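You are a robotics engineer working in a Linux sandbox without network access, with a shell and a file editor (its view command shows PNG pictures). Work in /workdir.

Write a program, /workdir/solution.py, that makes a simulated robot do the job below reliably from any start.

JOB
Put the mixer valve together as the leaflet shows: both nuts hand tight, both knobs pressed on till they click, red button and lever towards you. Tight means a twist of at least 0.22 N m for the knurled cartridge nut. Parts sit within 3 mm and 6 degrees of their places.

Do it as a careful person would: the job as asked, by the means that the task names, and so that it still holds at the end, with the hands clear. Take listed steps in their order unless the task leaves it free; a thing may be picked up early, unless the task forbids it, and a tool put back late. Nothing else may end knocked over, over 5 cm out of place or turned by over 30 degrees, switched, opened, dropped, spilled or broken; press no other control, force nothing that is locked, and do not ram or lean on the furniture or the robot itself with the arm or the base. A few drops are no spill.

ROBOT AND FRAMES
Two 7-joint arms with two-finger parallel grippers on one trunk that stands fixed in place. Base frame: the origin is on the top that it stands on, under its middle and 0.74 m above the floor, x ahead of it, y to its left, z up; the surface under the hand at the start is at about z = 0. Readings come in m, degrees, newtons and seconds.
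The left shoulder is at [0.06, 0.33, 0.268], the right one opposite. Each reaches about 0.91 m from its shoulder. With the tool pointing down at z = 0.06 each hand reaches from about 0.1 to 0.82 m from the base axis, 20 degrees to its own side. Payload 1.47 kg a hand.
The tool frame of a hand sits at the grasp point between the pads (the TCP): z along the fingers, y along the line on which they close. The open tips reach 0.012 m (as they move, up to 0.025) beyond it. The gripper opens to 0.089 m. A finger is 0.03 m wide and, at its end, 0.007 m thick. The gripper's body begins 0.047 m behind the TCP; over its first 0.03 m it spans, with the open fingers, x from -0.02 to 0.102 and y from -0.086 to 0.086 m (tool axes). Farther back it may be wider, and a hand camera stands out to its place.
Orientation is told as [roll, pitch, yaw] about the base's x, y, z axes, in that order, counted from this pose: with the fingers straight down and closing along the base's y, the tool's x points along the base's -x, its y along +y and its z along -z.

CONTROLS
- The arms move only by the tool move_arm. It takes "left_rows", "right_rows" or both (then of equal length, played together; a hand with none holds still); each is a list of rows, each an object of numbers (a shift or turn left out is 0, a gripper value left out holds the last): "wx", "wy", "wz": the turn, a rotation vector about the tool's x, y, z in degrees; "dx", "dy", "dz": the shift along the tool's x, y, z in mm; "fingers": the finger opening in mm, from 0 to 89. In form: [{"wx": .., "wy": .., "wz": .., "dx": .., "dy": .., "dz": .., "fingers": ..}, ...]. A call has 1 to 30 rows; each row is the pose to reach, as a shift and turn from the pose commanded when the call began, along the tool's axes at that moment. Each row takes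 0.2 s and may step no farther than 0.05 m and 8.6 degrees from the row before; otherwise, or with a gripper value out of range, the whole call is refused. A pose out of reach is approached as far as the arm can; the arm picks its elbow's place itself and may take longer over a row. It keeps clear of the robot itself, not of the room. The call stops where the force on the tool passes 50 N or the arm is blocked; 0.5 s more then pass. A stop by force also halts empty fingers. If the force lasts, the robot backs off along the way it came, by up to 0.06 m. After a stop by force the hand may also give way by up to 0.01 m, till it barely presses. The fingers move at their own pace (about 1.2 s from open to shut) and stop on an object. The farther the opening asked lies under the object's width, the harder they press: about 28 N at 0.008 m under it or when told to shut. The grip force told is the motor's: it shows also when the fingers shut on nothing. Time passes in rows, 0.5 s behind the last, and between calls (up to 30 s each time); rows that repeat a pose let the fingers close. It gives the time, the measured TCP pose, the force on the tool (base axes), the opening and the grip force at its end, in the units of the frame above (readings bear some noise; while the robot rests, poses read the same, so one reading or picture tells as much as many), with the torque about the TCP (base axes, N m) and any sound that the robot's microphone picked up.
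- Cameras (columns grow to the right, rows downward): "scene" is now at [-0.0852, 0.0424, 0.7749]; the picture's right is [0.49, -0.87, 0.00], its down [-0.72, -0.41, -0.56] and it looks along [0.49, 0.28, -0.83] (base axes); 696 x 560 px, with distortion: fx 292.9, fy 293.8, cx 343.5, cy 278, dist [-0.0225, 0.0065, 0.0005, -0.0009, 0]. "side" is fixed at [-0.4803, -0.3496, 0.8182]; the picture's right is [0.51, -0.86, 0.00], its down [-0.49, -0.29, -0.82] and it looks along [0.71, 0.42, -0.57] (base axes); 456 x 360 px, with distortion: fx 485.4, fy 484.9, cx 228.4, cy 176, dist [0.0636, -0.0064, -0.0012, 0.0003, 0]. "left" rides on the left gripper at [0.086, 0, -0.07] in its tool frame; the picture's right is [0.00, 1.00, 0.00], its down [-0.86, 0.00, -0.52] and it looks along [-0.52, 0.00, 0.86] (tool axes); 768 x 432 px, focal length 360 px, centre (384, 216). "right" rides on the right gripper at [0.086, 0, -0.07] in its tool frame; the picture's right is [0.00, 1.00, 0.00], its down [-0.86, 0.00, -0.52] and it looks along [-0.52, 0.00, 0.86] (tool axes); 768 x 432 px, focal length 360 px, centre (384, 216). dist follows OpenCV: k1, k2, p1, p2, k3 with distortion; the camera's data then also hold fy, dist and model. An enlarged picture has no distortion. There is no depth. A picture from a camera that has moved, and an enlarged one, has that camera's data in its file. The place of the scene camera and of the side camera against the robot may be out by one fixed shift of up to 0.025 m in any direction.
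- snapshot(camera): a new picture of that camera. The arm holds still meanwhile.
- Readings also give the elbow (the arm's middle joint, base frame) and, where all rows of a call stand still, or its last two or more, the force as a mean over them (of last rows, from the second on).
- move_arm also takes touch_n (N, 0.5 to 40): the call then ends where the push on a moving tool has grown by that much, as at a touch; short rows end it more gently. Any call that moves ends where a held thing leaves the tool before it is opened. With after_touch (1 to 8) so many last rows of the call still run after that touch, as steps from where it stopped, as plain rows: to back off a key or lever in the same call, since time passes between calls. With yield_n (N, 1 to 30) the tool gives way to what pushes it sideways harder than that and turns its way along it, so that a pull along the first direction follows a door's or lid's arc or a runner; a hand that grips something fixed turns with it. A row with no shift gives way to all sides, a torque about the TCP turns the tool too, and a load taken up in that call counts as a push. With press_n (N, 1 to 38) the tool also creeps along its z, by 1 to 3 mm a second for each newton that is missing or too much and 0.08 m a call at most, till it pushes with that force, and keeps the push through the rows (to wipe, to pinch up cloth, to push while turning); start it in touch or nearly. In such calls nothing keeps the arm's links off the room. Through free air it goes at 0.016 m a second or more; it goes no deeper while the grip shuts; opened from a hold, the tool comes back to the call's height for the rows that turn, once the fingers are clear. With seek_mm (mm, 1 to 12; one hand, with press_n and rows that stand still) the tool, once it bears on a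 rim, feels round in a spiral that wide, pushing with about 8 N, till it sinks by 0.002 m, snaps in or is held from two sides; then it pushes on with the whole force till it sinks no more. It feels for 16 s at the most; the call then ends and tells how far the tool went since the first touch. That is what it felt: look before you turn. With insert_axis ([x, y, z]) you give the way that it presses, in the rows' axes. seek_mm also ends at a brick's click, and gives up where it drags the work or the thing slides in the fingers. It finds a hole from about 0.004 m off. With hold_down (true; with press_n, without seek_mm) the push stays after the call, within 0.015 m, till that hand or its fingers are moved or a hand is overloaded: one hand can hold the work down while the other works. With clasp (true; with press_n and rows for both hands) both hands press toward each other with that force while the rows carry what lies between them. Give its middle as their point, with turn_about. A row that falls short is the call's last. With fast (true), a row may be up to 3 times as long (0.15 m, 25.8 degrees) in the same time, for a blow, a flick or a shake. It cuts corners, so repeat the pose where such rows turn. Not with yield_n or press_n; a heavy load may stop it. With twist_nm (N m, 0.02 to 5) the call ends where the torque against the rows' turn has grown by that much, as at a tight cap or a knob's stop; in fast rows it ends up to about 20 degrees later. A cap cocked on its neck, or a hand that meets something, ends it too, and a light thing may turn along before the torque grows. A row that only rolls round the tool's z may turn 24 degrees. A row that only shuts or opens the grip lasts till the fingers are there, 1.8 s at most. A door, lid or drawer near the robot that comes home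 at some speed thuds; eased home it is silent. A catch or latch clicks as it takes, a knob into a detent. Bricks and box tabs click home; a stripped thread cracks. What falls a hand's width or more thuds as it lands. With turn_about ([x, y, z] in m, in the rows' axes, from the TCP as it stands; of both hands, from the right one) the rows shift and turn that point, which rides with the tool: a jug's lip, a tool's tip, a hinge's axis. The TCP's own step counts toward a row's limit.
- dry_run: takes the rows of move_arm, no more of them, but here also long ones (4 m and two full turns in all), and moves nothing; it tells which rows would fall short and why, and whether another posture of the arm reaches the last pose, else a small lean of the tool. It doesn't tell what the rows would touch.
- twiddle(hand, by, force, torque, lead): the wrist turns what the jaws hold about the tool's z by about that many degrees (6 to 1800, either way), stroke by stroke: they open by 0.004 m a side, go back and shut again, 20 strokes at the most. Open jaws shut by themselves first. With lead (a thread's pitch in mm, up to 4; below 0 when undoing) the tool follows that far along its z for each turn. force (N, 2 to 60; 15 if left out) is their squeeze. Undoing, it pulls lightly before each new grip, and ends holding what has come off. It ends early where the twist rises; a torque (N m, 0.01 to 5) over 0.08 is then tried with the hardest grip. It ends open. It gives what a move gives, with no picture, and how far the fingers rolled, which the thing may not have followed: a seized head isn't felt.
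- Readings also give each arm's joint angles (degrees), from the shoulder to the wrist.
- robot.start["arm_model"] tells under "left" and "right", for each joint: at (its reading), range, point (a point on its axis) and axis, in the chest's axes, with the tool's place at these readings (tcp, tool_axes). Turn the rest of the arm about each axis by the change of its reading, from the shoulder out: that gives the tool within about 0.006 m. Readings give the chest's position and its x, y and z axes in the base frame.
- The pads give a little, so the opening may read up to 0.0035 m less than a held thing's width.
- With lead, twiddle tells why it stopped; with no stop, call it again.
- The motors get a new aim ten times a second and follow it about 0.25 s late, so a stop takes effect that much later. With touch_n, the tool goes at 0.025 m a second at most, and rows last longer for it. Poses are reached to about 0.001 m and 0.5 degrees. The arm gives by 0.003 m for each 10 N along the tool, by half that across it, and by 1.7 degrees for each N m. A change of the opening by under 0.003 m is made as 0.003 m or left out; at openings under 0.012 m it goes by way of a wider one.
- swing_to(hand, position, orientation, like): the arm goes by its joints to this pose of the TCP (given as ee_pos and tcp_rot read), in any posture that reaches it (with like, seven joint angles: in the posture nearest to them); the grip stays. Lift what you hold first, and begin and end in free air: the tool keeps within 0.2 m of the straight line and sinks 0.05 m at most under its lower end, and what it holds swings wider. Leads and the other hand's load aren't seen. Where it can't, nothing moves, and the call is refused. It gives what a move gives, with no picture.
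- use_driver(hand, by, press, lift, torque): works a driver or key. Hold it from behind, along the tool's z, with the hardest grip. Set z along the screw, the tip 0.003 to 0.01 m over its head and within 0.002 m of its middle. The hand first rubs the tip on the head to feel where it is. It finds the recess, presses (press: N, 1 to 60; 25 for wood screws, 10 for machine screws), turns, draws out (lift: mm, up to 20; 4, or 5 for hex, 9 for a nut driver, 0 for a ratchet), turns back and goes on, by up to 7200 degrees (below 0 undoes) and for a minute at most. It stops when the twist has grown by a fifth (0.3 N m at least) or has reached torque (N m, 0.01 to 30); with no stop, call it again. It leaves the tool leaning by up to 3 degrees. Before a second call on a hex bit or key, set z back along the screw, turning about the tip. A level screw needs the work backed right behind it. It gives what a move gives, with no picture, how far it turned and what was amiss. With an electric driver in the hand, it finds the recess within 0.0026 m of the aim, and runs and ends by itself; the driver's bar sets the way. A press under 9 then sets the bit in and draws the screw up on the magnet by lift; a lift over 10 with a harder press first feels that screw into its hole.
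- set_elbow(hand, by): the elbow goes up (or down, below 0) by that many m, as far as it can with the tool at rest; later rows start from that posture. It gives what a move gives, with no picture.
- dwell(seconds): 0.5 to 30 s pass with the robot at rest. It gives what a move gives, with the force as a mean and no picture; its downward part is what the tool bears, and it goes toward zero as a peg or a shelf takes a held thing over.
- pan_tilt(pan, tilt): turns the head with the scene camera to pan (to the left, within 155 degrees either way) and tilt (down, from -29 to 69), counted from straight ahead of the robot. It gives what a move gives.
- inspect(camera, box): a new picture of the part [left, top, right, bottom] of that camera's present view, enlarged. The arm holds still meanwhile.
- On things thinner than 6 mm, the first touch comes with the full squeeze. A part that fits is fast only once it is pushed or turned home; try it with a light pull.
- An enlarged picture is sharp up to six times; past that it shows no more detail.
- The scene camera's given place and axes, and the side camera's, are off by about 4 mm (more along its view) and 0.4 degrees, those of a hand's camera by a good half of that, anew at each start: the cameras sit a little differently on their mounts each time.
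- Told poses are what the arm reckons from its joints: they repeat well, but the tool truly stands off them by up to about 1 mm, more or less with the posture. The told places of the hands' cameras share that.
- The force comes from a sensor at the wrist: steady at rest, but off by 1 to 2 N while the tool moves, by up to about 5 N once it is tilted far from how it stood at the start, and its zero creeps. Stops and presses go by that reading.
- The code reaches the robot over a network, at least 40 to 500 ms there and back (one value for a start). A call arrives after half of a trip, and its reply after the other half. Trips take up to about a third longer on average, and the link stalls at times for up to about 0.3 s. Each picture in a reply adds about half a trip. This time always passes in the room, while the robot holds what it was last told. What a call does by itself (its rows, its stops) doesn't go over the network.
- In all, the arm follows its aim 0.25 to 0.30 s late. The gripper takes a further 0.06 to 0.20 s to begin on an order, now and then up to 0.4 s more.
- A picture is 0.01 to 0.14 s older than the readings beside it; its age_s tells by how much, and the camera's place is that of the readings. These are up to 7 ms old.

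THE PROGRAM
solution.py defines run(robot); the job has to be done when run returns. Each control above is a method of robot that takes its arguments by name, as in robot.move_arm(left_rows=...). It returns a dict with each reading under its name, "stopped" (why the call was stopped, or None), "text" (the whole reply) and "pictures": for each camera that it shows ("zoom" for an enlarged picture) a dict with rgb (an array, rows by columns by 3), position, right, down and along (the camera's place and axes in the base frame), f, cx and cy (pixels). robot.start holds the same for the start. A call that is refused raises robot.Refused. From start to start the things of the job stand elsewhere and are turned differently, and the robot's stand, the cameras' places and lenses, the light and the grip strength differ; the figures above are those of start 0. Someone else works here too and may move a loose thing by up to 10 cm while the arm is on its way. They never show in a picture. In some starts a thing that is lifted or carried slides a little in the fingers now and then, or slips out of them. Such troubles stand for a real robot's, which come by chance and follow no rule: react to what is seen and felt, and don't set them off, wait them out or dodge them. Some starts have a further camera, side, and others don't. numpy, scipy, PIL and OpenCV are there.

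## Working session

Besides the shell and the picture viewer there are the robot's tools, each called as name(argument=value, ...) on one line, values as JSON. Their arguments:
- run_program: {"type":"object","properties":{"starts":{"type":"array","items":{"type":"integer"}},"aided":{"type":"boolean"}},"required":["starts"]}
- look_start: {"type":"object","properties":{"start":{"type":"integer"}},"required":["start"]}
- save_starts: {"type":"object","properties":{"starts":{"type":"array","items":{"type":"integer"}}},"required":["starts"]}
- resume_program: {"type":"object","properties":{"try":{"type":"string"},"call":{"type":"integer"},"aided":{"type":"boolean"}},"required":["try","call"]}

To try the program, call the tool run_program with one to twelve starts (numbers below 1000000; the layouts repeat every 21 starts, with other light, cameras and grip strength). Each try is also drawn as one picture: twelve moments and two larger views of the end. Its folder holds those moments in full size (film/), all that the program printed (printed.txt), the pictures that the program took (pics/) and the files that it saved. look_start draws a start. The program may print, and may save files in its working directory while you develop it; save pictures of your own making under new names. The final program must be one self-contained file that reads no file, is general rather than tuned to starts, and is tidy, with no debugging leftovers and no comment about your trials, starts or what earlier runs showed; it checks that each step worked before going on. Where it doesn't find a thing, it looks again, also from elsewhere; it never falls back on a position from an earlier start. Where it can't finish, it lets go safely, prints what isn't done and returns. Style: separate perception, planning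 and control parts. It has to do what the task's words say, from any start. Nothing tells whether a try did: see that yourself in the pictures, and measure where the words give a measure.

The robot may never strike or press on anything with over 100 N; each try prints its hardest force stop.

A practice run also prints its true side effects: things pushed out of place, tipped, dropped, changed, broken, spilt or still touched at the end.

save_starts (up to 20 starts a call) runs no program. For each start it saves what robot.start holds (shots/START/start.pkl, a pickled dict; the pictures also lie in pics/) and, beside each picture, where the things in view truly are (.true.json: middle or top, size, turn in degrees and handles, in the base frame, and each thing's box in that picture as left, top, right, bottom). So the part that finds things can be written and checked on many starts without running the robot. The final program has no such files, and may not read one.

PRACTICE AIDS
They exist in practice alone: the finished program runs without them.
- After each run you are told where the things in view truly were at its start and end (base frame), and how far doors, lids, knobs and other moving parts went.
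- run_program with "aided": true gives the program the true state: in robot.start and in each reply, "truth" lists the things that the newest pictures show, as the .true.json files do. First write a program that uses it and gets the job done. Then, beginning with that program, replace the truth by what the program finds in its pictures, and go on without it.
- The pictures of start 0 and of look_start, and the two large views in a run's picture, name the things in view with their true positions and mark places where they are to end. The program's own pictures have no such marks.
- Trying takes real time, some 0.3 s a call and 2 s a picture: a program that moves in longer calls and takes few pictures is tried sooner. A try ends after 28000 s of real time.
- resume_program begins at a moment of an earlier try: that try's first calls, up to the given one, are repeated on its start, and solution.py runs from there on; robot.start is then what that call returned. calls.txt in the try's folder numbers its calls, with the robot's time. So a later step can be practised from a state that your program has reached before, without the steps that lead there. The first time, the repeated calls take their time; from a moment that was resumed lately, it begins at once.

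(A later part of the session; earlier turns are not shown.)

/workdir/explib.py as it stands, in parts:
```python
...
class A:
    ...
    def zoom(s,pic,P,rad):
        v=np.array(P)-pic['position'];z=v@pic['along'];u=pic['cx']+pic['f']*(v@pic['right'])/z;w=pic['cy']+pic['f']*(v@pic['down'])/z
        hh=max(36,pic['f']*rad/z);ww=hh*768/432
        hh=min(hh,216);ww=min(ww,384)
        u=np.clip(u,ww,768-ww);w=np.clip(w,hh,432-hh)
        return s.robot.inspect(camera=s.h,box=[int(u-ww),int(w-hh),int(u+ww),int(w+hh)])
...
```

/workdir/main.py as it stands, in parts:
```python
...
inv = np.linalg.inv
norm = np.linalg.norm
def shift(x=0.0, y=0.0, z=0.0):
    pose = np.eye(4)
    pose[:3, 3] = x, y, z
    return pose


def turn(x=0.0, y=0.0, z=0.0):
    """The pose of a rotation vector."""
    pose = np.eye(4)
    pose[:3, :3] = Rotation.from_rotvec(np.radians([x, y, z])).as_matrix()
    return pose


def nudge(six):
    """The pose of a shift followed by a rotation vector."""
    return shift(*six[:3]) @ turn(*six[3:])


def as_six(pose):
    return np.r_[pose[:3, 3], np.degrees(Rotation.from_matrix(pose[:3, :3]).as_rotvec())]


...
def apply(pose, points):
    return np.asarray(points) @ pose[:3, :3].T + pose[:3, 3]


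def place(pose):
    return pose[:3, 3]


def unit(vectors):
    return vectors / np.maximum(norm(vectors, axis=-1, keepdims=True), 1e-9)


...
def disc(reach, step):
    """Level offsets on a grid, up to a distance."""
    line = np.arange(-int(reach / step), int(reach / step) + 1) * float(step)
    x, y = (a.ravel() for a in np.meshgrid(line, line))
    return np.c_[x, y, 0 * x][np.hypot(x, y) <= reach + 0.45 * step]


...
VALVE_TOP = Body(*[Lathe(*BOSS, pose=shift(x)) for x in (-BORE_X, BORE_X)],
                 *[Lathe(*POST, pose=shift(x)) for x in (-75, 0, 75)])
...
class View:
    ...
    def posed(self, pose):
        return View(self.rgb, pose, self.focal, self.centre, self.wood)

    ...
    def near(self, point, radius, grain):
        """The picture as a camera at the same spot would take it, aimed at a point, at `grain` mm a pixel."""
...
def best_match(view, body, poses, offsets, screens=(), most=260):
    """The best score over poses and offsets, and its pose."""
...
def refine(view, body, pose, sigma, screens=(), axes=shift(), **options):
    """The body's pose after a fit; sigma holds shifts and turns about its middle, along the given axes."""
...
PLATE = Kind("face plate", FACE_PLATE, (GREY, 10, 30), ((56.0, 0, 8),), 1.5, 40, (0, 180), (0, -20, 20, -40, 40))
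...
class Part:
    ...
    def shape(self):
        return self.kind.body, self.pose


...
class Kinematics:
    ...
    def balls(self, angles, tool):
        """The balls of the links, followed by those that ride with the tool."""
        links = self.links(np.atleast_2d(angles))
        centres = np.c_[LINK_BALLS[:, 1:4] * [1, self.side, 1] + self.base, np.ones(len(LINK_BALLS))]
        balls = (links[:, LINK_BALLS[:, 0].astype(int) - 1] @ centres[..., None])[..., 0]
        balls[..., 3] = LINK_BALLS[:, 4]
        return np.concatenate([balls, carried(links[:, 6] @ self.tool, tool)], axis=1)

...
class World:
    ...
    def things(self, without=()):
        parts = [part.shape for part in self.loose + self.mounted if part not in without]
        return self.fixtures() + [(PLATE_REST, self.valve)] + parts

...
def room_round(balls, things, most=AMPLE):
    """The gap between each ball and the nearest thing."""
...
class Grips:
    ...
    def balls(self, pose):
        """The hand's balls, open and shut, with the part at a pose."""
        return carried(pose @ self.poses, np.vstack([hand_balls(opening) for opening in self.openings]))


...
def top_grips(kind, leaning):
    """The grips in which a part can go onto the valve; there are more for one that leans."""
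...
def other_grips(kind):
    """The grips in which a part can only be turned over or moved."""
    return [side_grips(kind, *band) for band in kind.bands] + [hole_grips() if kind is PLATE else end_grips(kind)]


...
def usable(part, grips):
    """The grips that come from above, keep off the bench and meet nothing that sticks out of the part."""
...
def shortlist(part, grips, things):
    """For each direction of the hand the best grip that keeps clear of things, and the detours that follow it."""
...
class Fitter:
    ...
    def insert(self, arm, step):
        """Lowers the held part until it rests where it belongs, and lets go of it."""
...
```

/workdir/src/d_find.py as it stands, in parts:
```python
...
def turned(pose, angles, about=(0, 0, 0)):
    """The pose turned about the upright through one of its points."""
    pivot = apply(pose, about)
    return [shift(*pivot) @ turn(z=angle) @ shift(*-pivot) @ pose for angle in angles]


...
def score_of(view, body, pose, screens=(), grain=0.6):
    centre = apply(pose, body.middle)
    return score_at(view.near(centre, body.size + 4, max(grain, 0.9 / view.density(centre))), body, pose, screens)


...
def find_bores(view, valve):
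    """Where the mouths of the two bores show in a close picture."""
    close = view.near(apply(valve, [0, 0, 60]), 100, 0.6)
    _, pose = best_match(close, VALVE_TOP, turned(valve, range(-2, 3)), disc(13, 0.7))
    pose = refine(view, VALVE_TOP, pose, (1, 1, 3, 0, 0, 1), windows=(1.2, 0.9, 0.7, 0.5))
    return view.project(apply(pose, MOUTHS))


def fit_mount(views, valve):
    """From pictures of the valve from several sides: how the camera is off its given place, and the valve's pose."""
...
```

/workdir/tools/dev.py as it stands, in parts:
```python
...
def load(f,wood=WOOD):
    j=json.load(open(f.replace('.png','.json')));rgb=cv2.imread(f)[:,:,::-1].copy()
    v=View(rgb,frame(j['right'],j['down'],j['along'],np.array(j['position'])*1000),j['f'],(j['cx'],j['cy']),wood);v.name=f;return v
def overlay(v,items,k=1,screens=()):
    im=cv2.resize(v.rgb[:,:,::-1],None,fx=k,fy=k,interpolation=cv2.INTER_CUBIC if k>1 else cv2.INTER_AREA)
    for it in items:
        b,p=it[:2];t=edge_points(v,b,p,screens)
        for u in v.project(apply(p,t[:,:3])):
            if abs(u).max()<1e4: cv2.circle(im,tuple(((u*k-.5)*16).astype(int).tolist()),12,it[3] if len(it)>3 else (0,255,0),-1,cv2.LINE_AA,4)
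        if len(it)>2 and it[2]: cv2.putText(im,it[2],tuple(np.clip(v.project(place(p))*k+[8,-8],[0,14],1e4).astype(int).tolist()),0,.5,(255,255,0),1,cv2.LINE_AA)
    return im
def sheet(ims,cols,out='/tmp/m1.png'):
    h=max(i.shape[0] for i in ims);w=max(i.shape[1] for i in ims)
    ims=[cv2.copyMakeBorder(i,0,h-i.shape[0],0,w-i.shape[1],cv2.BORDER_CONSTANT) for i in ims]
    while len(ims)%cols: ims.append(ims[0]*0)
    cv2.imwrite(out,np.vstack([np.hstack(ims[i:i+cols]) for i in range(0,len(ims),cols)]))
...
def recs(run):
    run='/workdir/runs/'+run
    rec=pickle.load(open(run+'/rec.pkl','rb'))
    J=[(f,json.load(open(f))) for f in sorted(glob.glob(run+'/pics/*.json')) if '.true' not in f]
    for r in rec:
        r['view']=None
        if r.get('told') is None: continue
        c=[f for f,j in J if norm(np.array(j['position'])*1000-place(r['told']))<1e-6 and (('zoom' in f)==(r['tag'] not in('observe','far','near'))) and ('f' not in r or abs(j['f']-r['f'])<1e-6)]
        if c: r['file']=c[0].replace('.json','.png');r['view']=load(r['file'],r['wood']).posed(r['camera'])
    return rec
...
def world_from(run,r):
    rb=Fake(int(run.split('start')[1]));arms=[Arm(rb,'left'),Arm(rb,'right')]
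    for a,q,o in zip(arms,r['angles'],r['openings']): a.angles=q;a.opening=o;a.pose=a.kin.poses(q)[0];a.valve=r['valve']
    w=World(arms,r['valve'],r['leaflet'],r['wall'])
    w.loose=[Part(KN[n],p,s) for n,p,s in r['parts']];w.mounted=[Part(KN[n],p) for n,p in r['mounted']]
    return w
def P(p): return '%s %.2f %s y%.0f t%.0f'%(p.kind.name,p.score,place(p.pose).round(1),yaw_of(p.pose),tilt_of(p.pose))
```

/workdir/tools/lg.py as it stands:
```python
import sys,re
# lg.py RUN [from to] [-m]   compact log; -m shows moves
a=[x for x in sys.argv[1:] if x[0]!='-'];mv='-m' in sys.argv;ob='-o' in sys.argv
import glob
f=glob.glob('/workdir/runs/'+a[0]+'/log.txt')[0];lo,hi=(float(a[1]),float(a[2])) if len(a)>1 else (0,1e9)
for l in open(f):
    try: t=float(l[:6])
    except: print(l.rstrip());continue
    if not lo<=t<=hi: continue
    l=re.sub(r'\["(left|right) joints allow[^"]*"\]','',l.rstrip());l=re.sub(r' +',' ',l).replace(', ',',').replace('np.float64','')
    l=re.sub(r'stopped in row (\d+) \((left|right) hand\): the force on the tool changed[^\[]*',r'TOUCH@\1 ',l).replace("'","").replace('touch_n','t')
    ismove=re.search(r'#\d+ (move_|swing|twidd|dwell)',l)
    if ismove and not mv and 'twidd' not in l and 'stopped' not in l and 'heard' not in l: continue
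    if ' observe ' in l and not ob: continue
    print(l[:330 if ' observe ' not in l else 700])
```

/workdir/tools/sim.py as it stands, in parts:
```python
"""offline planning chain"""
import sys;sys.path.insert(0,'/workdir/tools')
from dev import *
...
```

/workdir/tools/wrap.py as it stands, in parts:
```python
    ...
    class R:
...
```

View /tmp/m1.png

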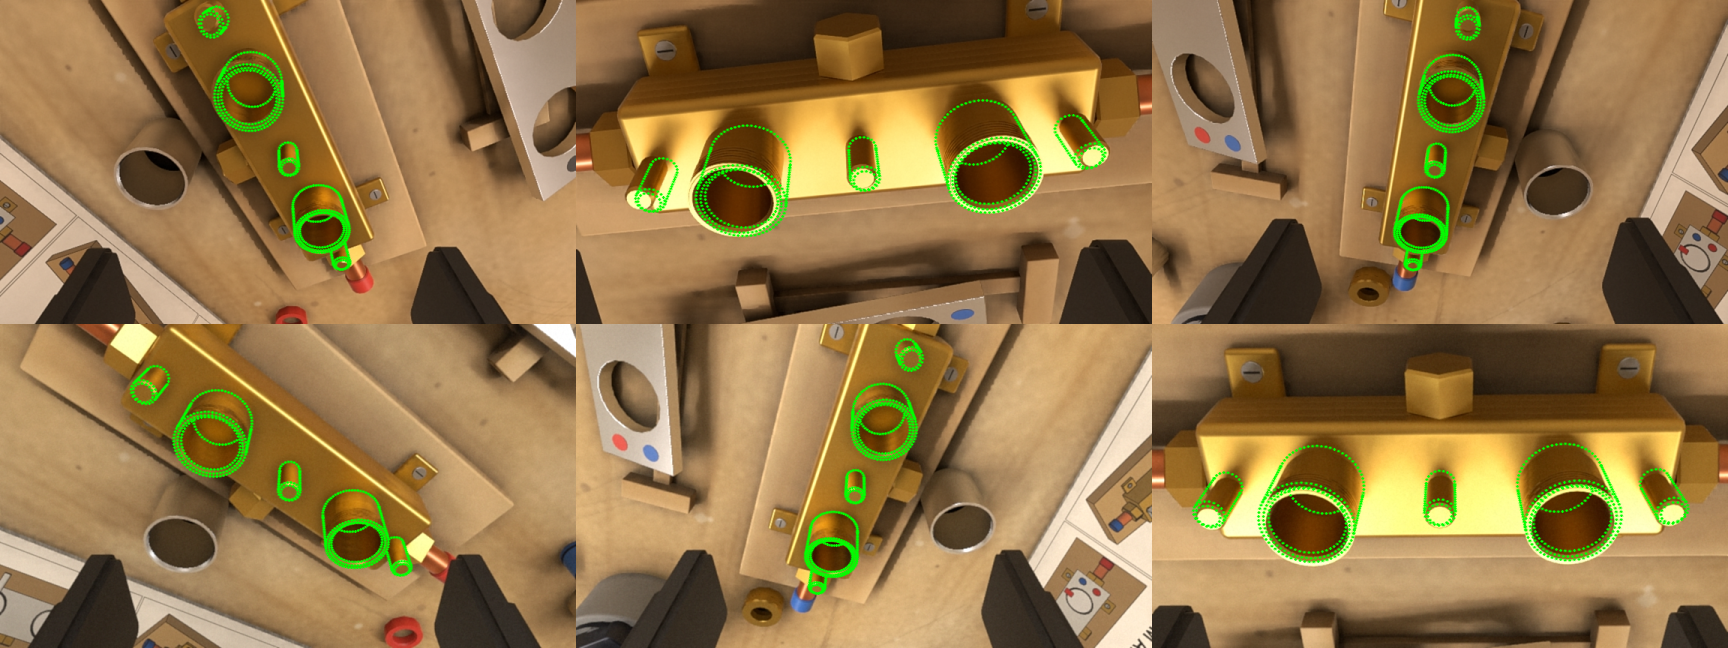

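```bash
cd /workdir; grep -n -A42 "^def best_match" src/c_vision.py | cut -d- -f2-; grep -n -A14 "^def refine" src/c_vision.py | cut -d- -f2-; cat > /tmp/cal_cache.py <<'EOF'
import sys;sys.path.insert(0,'/workdir/tools')
from dev import *
out=[]
for run in sorted(os.path.basename(x) for x in glob.glob('/workdir/runs/02[1-8]_*')):
    try: rec=pickle.load(open('/workdir/runs/%s/rec.pkl'%run,'rb'))
    except Exception: continue
    C=[r for r in rec if r['tag']=='cal']
    J=[(f,json.load(open(f))) for f in sorted(glob.glob('/workdir/runs/'+run+'/pics/0[0-4]*zoom.json')) if '.true' not in f]
    for k in range(0,len(C),3):
        T=[]
        for r in C[k:k+3]:
            c=[f for f,j in J if norm(np.array(j['position'])*1000-place(r['told']))<1e-6]
            if c: T.append((c[0].replace('.json','.png'),r['wood'],r['camera']))
        if len(T)==3: out.append(dict(run=run,hand=r['hand'],views=T,error=r['error'],valve=r['valve']))
pickle.dump(out,open('/tmp/cals.pkl','wb'));E=np.array([as_six(o['error']) for o in out]);print(len(out),E.mean(0),E.std(0),abs(E).max(0))
EOF
python3 /tmp/cal_cache.py
```

```text
149:def best_match(view, body, poses, offsets, screens=(), most=260):
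    """The best score over poses and offsets, and its pose."""
    best = (-1.0, None)
    for pose in poses:
        edge_fit, paint_fit = match(view, body, pose, offsets, screens, most)
        scores = np.sqrt((edge_fit + 0.02) * paint_fit)
        k = scores.argmax()
        if scores[k] > best[0]:
            best = (float(scores[k]), shift(*offsets[k]) @ pose)
    return best


def nearest_edges(view, pixels, normals, window):
    """How far off the strongest nearby edge lies along each normal, and its strength."""
    steps = np.arange(-window - 1, window + 1.01, 0.5)
    profile = 0
    for side in (-1.5, 0, 1.5):
        start = pixels - 0.5 + side * normals[:, ::-1] * [-1, 1]
        grid = (start[:, None] + steps[:, None] * normals[:, None]).astype(np.float32)
        profile = profile + cv2.remap(view.smooth, grid[..., 0], grid[..., 1], cv2.INTER_LINEAR,
                                      borderMode=cv2.BORDER_REPLICATE) / 3
    slope = norm(profile[:, 2:] - profile[:, :-2], axis=2)
    before, here, after = slope[:, :-2], slope[:, 1:-1], slope[:, 2:]
    merit = np.sqrt(here) * ((here > before) & (here >= after)) * np.exp(-(steps[2:-2] / window) ** 2)
    pick = np.arange(len(pixels)), merit.argmax(1)
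    bend = np.minimum(before[pick] - 2 * here[pick] + after[pick], -1e-9)
    found = merit[pick] > 0
    return (steps[2:-2][pick[1]] + 0.25 * (before[pick] - after[pick]) / bend) * found, here[pick] * found


def fit_edges(views, body, placement, sigma, screens=(), windows=(2.0, 1.2, 0.7, 0.45, 0.45), start=0.0):
    """The parameters that lay the body's edges on those in the pictures.

    placement(x, view) gives the poses of the camera and of the body; sigma tells how far each
    parameter may stray from zero; windows are the search widths in mm, round by round.
    """
    sigma = np.asarray(sigma, float)
    x = np.zeros(len(sigma)) + start
    free = np.flatnonzero(sigma)
    tables = []
    for view in views:
        camera, pose = placement(x, view)
        tables.append(edge_points(view.posed(camera), body, pose, screens))
225:def refine(view, body, pose, sigma, screens=(), axes=shift(), **options):
    """The body's pose after a fit; sigma holds shifts and turns about its middle, along the given axes."""
    pivot = shift(*apply(pose, body.middle) - place(axes)) @ axes

    def moved(x):
        return pivot @ nudge(x) @ inv(pivot) @ pose

    return moved(fit_edges([view], body, lambda x, _: (view.pose, moved(x)), sigma, screens, **options))

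82 [ 0.03  0.07 -0.62  0.06  0.03  0.02] [1.55 1.52 2.28 0.09 0.08 0.04] [3.84 4.24 5.93 0.29 0.24 0.13]
```

```bash
cd /workdir; cat > /tmp/cal_test.py <<'EOF'
import sys;sys.path.insert(0,'/workdir/tools')
from dev import *
C=pickle.load(open('/tmp/cals.pkl','rb'));half=int(sys.argv[1]);reps=int(sys.argv[2]);bad=[];errs=[];t=time.time()
for i,c in enumerate(C):
    if i%2!=half: continue
    V=[load(f,w).posed(cam) for f,w,cam in c['views']]
    e0,v0=fit_mount(V,c['valve']@shift(1,-1))
    sc=[score_of(v.posed(v.pose@e0),VALVE_TOP,v0) for v in V]
    if norm(place(e0-c['error']))>.7 or min(sc)<.55: print('base',c['run'],c['hand'],as_six(e0)[:3],'was',as_six(c['error'])[:3],np.round(sc,2))
    rng=np.random.default_rng(i)
    for k in range(reps):
        d=nudge(rng.normal(0,1,6)*[3,3,5,.1,.1,.05]);W=[v.posed(v.pose@e0@inv(d)) for v in V]
        e,v1=fit_mount(W,v0@shift(*rng.normal(0,3,2))@turn(z=rng.normal(0,.7)))
        err=norm(place(e-d));errs.append(err)
        if err>1.2: bad.append((c['run'],c['hand'],as_six(d)[:3].round(1).tolist(),round(err,1),[round(score_of(v.posed(v.pose@e),VALVE_TOP,v1),2) for v in W]))
print(len(errs),'bad',len(bad),'median %.2f p90 %.2f'%(np.median(errs),np.percentile(errs,90)),'%.0fs'%(time.time()-t))
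for b in bad[:6]: print(b)
EOF
(timeout 280 python3 /tmp/cal_test.py 0 2 > /tmp/c0.txt & timeout 280 python3 /tmp/cal_test.py 1 2 > /tmp/c1.txt; wait); cat /tmp/c0.txt /tmp/c1.txt | cut -c1-160
cat > /tmp/e.py <<'EOF'
import sys;sys.path.insert(0,'/tmp');from ed import sub
sub('d_find.py','''    close = view.near(apply(valve, [0, 0, 60]), 100, 0.6)
    _, pose = best_match(close, VALVE_TOP, turned(valve, range(-2, 3)), disc(13, 0.7))
    pose = refine(view, VALVE_TOP, pose, (1, 1, 3, 0, 0, 1), windows=(1.2, 0.9, 0.7, 0.5))
''','''    centre, pose = apply(valve, [0, 0, 60]), valve
    for grain, span, reach, depth in ((1.2, 3.0, 19.0, 16.0), (0.6, 0.75, 2.1, 4.0)):
        offsets = np.vstack([disc(reach, 1.15 * grain) + way * unit(view.eye - centre)
                             for way in np.arange(-depth, depth + 0.1, grain / 0.3)])
        poses = turned(pose, np.arange(-span, span + 0.1, 1.25 * grain))
        _, pose = best_match(view.near(centre, 105, grain), VALVE_TOP, poses, offsets)
    pose = refine(view, VALVE_TOP, pose, (1, 1, 3, 0, 0, 1), windows=(1.2, 0.9, 0.7, 0.5))
''')
EOF
python3 /tmp/e.py; python3 -c "import sys;sys.path.insert(0,'tools');import dev"; echo NEW
(timeout 290 python3 /tmp/cal_test.py 0 2 > /tmp/c0.txt & timeout 290 python3 /tmp/cal_test.py 1 2 > /tmp/c1.txt; wait); cat /tmp/c0.txt /tmp/c1.txt | cut -c1-160
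```

```text
base 021_start111 left [ 0.35  1.28 -3.59] was [ 0.57  1.43 -0.69] [0.72 0.69 0.76]
base 024_start132 left [-1.25  0.08 -4.79] was [-1.47 -0.34 -3.92] [0.7  0.75 0.74]
base 026_start11 left [ 1.05  1.32 -2.85] was [ 0.96  1.5  -3.73] [0.7  0.69 0.75]
base 027_start9 left [-0.09 -0.45 -4.76] was [-0.53  0.25 -1.34] [0.75 0.77 0.66]
base 028_start206 left [ 1.52 -0.11  0.92] was [ 0.68 -0.41  0.43] [0.6  0.51 0.63]
base 028_start209 left [ 1.44  2.8  -3.26] was [ 1.19  2.28 -2.52] [0.7  0.69 0.76]
82 bad 24 median 0.48 p90 6.31 70s
('021_start112', 'left', [-2.0, -0.5, 8.3], np.float64(8.2), [0.66, 0.53, 0.56])
('021_start112', 'left', [0.7, 0.7, 7.9], np.float64(4.8), [0.65, 0.59, 0.63])
('021_start113', 'left', [3.2, 5.3, -12.8], np.float64(15.5), [0.5, 0.47, 0.55])
('021_start113', 'left', [1.7, 0.5, -5.4], np.float64(3.6), [0.69, 0.63, 0.64])
('021_start143', 'left', [2.1, -2.9, -7.9], np.float64(5.1), [0.66, 0.6, 0.6])
('021_start143', 'left', [-2.6, 8.0, -4.4], np.float64(6.1), [0.64, 0.55, 0.65])
base 021_start112 right [-1.14 -0.29 -2.45] was [-1.51 -0.09 -1.37] [0.7  0.7  0.62]
base 027_start10 right [-2.7  -0.65 -2.5 ] was [-2.72 -0.34 -5.33] [0.74 0.7  0.66]
base 028_start206 right [ 0.89 -2.24 -4.74] was [ 0.92 -1.9  -4.  ] [0.73 0.75 0.61]
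82 bad 34 median 0.69 p90 7.27 72s
('021_start111', 'right', [6.1, -7.7, 2.1], np.float64(3.0), [0.66, 0.71, 0.6])
('021_start111', 'right', [10.0, 0.7, -1.8], np.float64(1.4), [0.74, 0.68, 0.62])
('021_start112', 'right', [-2.4, -4.0, -1.2], np.float64(3.4), [0.78, 0.76, 0.67])
('021_start112', 'right', [4.9, 0.8, -6.2], np.float64(6.0), [0.61, 0.57, 0.49])
('021_start114', 'right', [-2.4, 0.7, -8.3], np.float64(7.7), [0.63, 0.58, 0.59])
('021_start114', 'right', [-2.6, -6.1, 7.1], np.float64(9.9), [0.6, 0.62, 0.55])
NEW
base 021_start111 left [ 0.29  1.25 -3.74] was [ 0.57  1.43 -0.69] [0.72 0.69 0.76]
base 024_start132 left [-1.23  0.08 -4.93] was [-1.47 -0.34 -3.92] [0.7  0.75 0.74]
base 027_start9 left [-0.39  0.04 -5.63] was [-0.53  0.25 -1.34] [0.75 0.77 0.69]
base 028_start206 left [1.22 0.53 6.63] was [ 0.68 -0.41  0.43] [0.75 0.62 0.74]
base 028_start209 left [ 1.43  2.79 -3.27] was [ 1.19  2.28 -2.52] [0.7  0.69 0.76]
82 bad 0 median 0.32 p90 0.63 139s
base 021_start112 right [-1.44 -0.02 -5.89] was [-1.51 -0.09 -1.37] [0.79 0.74 0.67]
base 028_start202 right [ 0.73  1.79 -7.62] was [ 0.95  1.79 -2.34] [0.77 0.75 0.72]
base 028_start204 right [ 1.09  0.33 -6.68] was [ 1.12  0.41 -1.93] [0.78 0.74 0.76]
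base 028_start206 right [ 0.88 -2.04 -4.73] was [ 0.92 -1.9  -4.  ] [0.73 0.75 0.6 ]
82 bad 1 median 0.40 p90 0.73 141s
('021_start111', 'right', [6.1, -7.7, 2.1], np.float64(1.2), [0.74, 0.69, 0.62])
```

```bash
cd /workdir; grep -h "valve closely" runs/02[1-8]*/log.txt | awk '{print $5}' | sort -n | head -5 | tr '\n' ' '; echo; python3 tools/lg.py 028_start206 -m | grep -n -B3 "50 N\|passed\|blocked" | cut -c1-330 | head -12; echo; python3 tools/lg.py 028_start204 240 530 | grep -v " fallen \|plan_search\|plan_part\|twidd" | cut -c1-160 | head -30
```

```text
0.45 0.45 0.45 0.45 0.46 
271- 513.4 #262 move_ l (13,{dx: 0.1,dy: 0.4,dz: 24.3,wy: 0.1}) {t: 5.0} -> [283.8,101.8,114.5] [-0.1,0.5,90.7] q [46,-19,0,157,0,42,-44] F [0.3,-0.5,0.0] Mz 0.0 w 34.9 TOUCH@4 
272- 520.1 #263 move_ l (3,{}) {press_n: 8,seek_mm: 3} -> [285.1,98.3,103.0] [0.1,0.2,90.8] q [46,-16,0,157,0,40,-44] F [0.6,-1.1,0.5] Mz -0.01 w 34.9 stopped in row 3 (left hand): it sank and bears again,or is held from two sides; the commanded pose is now th [the left tool went since the first touch: [0.0011,-0.003,-0.0113]]
273- 521.4 #264 move_ l (7,{dz: 12.5}) {t: 5.0} -> [285.1,98.3,103.0] [0.1,0.2,90.8] q [46,-16,0,157,0,40,-44] F [0.3,-0.8,0.3] Mz 0.0 w 34.9 TOUCH@3 
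274: 522.5 #265 move_ l (5,{dx: 0.2,dy: 0.1,dz: -59.7}) -> [285.1,98.8,104.7] [0.2,0.3,90.8] q [45,-16,0,156,1,40,-44] F [0.8,-0.8,-0.6] Mz 0.0 w 34.9 stopped in row 3 (left hand): the force on the tool passed its limit at 50 N (the readings are from after the [stops so far: 1,the hardest at 50 N]
275- 522.5 #266 in hand 0.2s cartridge nut 0.62 change [ 0.92 -0.03 1.42] [0.14 0.15 0. ] hold [ 2.01 -0.96 29. ]
276: 524.9 #267 move_ l (6,{dx: -3.8,dy: 2.1,dz: -47.3,wx: 0.1,wy: 0.1}) -> [282.8,102.4,152.0] [0.1,0.3,90.8] q [45,-24,0,154,1,50,-44] F [0.2,-0.6,-1.0] Mz 0.01 w 34.9 [stops so far: 1,the hardest at 50 N]
277: 527.4 #268 move_ l (8,{dx: -0.6,dy: -0.4,dz: 36.0,wy: 0.1}) {t: 4.0} -> [283.3,103.0,118.8] [0.2,0.7,90.8] q [45,-20,0,157,1,43,-45] F [0.2,-0.7,0.0] Mz 0.0 w 34.9 TOUCH@8 [stops so far: 1,the hardest at 50 N]
278: 532.0 #269 move_ l (3,{}) {press_n: 8,seek_mm: 4} -> [283.8,99.2,112.2] [-0.6,0.8,90.8] q [45,-19,1,157,1,41,-44] F [1.7,-0.5,0.5] Mz -0.01 w 18.1 stopped in row 3 (left hand): the force on the tool passed its limit at 50 N (the readings are from after the [the left tool went since the first touch: [0.0004,-0.0031,-0.0065],
279- 532.0 #269 EXC in insert Slipped(the cartridge nut slipped from the fingers)
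280: 533.7 #270 move_ l (1,{fingers: 70.0}) -> [283.4,99.5,111.9] [-0.7,0.8,90.7] q [45,-19,1,157,0,40,-44] F [0.1,-0.4,0.0] Mz 0.0 w 70.4 [stops so far: 2,the hardest at 50 N]
281: 535.0 #271 move_ r (1,{fingers: 70.0}) -> [60.6,-130.3,629.9] [0.1,0.1,-135.1] q [85,-17,2,57,1,140,43] F [-0.1,0.2,0.1] Mz -0.01 w 70.0 [stops so far: 2,the hardest at 50 N]
282- 535.0 #271 plan_part_view 0.2s (left,28.28,detours 0,[284.2,79.7,199.0],lean 0,[48,-24,0,146,0,59,-42])

 246.1 #106 on seat cartridge nut 0.75 [ 1.69 -0.43 -3.55 0.32 -0.11 -0. ]
 246.1 #106 === STEP nut on the cold side
 246.1 #106 plan_grasp 0.2s (left,42.16,detours 0,[557.1,215.3,29.8],lean 0,[13,25,0,119,0,35,43])
 255.4 #112 refind cartridge nut 0.94 [559.1,214.9,0.0] y0.0 t0.0 was cartridge nut 0.94 [558.3,214.7,0.0] y0.0 t0.0
 255.4 #112 plan_grasp 0.1s (left,18.07,detours 0,[559.1,214.9,29.8],lean 0,[13,26,0,119,0,36,43])
 267.9 #119 EXC in fit Setback(the fingers missed the cartridge nut)
 271.6 #121 plan_grasp 0.1s (left,18.42,detours 0,[658.1,227.9,29.8],lean 0,[10,40,0,93,0,46,55])
 276.2 #125 refind cartridge nut 0.96 [657.9,228.2,0.0] y0.0 t0.0 was cartridge nut 0.95 [657.7,227.9,0.0] y0.0 t0.0
 276.2 #125 plan_grasp 0.1s (left,16.93,detours 0,[657.9,228.2,29.8],lean 0,[10,40,0,94,0,46,70])
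 290.8 #132 in hand 0.1s cartridge nut 0.83 change [ 0.19 0.17 -0.03] [-0.09 -0.18 0. ] hold [ 0.74 0.16 30.67]
 297.1 #135 let go cartridge nut 0.00 [366.2,111.8,70.3] y-15.0 t0.1 bottom 70.3
 300.8 #138 on seat cartridge nut 0.74 [-0.72 -0.33 5.5 -0.35 0.28 -0. ]
 300.8 #138 plan_fastening 0.1s (left,10.62,detours 0,[366.2,111.9,101.2],lean 0,[35,-6,0,147,0,39,65])
 393.7 #146 on seat cartridge nut 0.85 [0.1 0.12 0.15 0.02 0.11 0. ]
 393.7 #146 === STEP stop ring on the white cartridge
 409.2 #163 scene shift [9.1,-14.7,-12.0]
 409.2 #163 leaflet 0.84 [545.9,-60.5,0.0,-0.0,-0.0,-137.4]
 427.8 #171 plan_travel 17.1s None
 427.8 #171 EXC in travel Setback(there is no free way)
 478.6 #187 refind stop ring 0.12 [180.2,362.6,18.0] y-28.3 t52.4 was stop ring 0.46 [186.0,365.7,17.8] y-31.0 t52.4
 482.7 #197 scene shift [9.0,-14.9,-11.8]
 482.7 #197 leaflet 0.89 [545.9,-60.5,0.0,-0.0,-0.0,-137.8]
 503.1 #203 plan_grasp 0.3s (right,145.97,detours 1,[220.4,332.6,23.1],lean 0,[96,63,-35,63,35,64,104])
 512.7 #209 refind face plate 0.97 [209.2,341.3,4.8] y137.7 t0.0 was face plate 0.96 [209.4,341.0,5.2] y137.7 t0.0
 512.7 #209 plan_grasp 0.5s (right,125.52,detours 1,[224.0,327.8,27.9],lean 0,[96,61,-35,65,34,63,103])
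 526.3 #215 in hand 0.2s face plate 0.67 change [-0.11 -0.23 -0.25] [-1.37 -0.05 -0.08] hold [-20.79 -0.24 23.14]
 526.3 #215 plan_set_down 1.0s (right,118.9,detours 0,[247.3,-120.9,23.2],lean 1,[48,-7,0,167,4,20,-1])Traceback (most recent call last):
  File "/workdir/tools/lg.py", line 15, in <module>
    print(l[:330 if ' observe ' not in l else 700])
    ~~~~~^^^^^^^^^^^^^^^^^^^^^^^^^^^^^^^^^^^^^^^^^^
BrokenPipeError: [Errno 32] Broken pipe
```

```bash
cd /workdir; python3 tools/lg.py 028_start203 530 590 | grep -v "plan_search\|plan_part" | cut -c1-170 | head -16; cat > /tmp/q9.py <<'EOF'
import sys;sys.path.insert(0,'/workdir/tools')
from dev import *
import sim
run='028_start203';R=recs(run)
I=[i for i,r in enumerate(R) if r['tag']=='refind' and r['kind']=='face plate' and r['score']>.55 and norm(place(r['pose'])[:2]-[309,176])<15]
ims=[]
for i in I[:1]+I[-1:]:
    r=[x for x in R[:i] if x['tag']=='observe'][-1];W=world_from(run,r)
    p=Part(PLATE,R[i]['pose']);W.loose=[x for x in W.loose if x.kind is not PLATE]+[p];print(P(p),as_six(inv(W.valve)@p.pose),p.bottom)
    ims.append(overlay(R[i]['view'],[p.shape],1))
    for g in [top_grips(PLATE,True)]+other_grips(PLATE):
        g=replace(g,spare=6);u=usable(p,g);s,d=shortlist(p,g,W.things([p]));print('  ',g.width,len(g.poses),len(u.poses),len(s.poses))
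        if len(u.poses):
            b=u.balls(p.pose);rr=room_round(b.reshape(-1,4),W.things([p])).reshape(b.shape[:2]);print('   best room',np.sort(rr.min(1))[-4:],u.balls(shift())[rr.min(1).argmax()][rr[rr.min(1).argmax()].argmin()])
sheet(ims,2)
EOF
python3 /tmp/q9.py
```

```text
 534.3 #217 swing r -> [313.8,174.9,182.5] [-7.9,0.3,-135.8] q [72,19,-13,101,14,58,9] dq 167 F [1.0,-0.4,0.3] Mz 0.01 w 35.6 stopped (right hand): the held thing left th
 534.3 #217 EXC in travel Slipped(the face plate slipped from the fingers)
 541.5 #221 fallen 1.7s face plate 0.79 [309.0,178.4,6.2] y45.7 t10.8 mid [309.5,177.9,10.1]
 547.2 #223 fallen 2.1s face plate 0.68 [309.1,176.7,8.2] y45.9 t16.1 mid [309.9,175.9,12.0]
 547.2 #224 refind face plate 0.68 [308.9,176.5,8.3] y46.0 t15.9 was face plate 0.68 [309.1,176.7,8.2] y45.9 t16.1
 547.2 #224 refind face plate 0.68 [309.0,176.5,8.2] y46.0 t15.9 was face plate 0.79 [309.0,178.4,6.2] y45.7 t10.8
 547.2 #224 plan_grasp 0.8s None
 547.2 #224 plan_grasp 0.6s None
 547.2 #224 plan_grasp 0.5s None
 547.2 #224 EXC in fit Setback("the face plate cant be reached")
 557.3 #226 fallen 1.7s face plate 0.75 [311.0,174.8,9.8] y45.7 t0.0 mid [311.0,174.8,13.8]
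 557.3 #226 fallen 1.9s face plate 0.76 [309.7,175.0,5.6] y45.3 t6.9 mid [310.2,174.7,9.6]
 557.3 #226 fallen 1.9s face plate 0.01 [264.8,442.4,19.8] y48.2 t44.3 mid [262.7,444.2,22.7]
 566.2 #228 fallen 2.0s face plate 0.73 [309.1,175.4,7.5] y46.2 t13.0 mid [309.7,174.8,11.4]
 566.2 #229 refind face plate 0.76 [309.0,175.6,7.7] y46.2 t13.6 was face plate 0.64 [308.7,176.0,6.9] y45.4 t13.7
 566.2 #229 refind face plate 0.74 [308.8,175.3,6.9] y46.3 t12.7 was face plate 0.66 [309.7,175.0,5.6] y45.3 t6.9
face plate 0.00 [308.9 176.5   8.3] y46 t16 [  36.74  -86.4     8.25   -0.34  -24.79 -177.14] 0.0
   56.0 90 62 0
   best room [-7.09 -7.09 -6.76 -6.76] [ 28.5  -33.82   9.79   3.5 ]
   56.0 46890 26 0
   best room [-8.25 -8.25 -8.24 -8.24] [ 40.89 -50.    66.53  19.  ]
   51.5 8 4 0
   best room [-27.67 -27.25 -24.64 -23.47] [ -0.   -86.    95.89  26.  ]
face plate 0.00 [309.  176.7   7.2] y46 t14 [  36.56  -86.5     7.24   -0.31  -21.47 -177.27] 0.0
   56.0 90 66 0
   best room [-6.75 -6.75 -6.47 -6.47] [ 28.5  -33.82   9.79   3.5 ]
   56.0 46890 62 0
   best room [-7.14 -7.14 -7.11 -7.11] [ 38.56 -34.5   13.52   3.5 ]
   51.5 8 4 0
   best room [-26.83 -25.83 -24.34 -23.52] [  0.   -50.   123.89  32.  ]
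```

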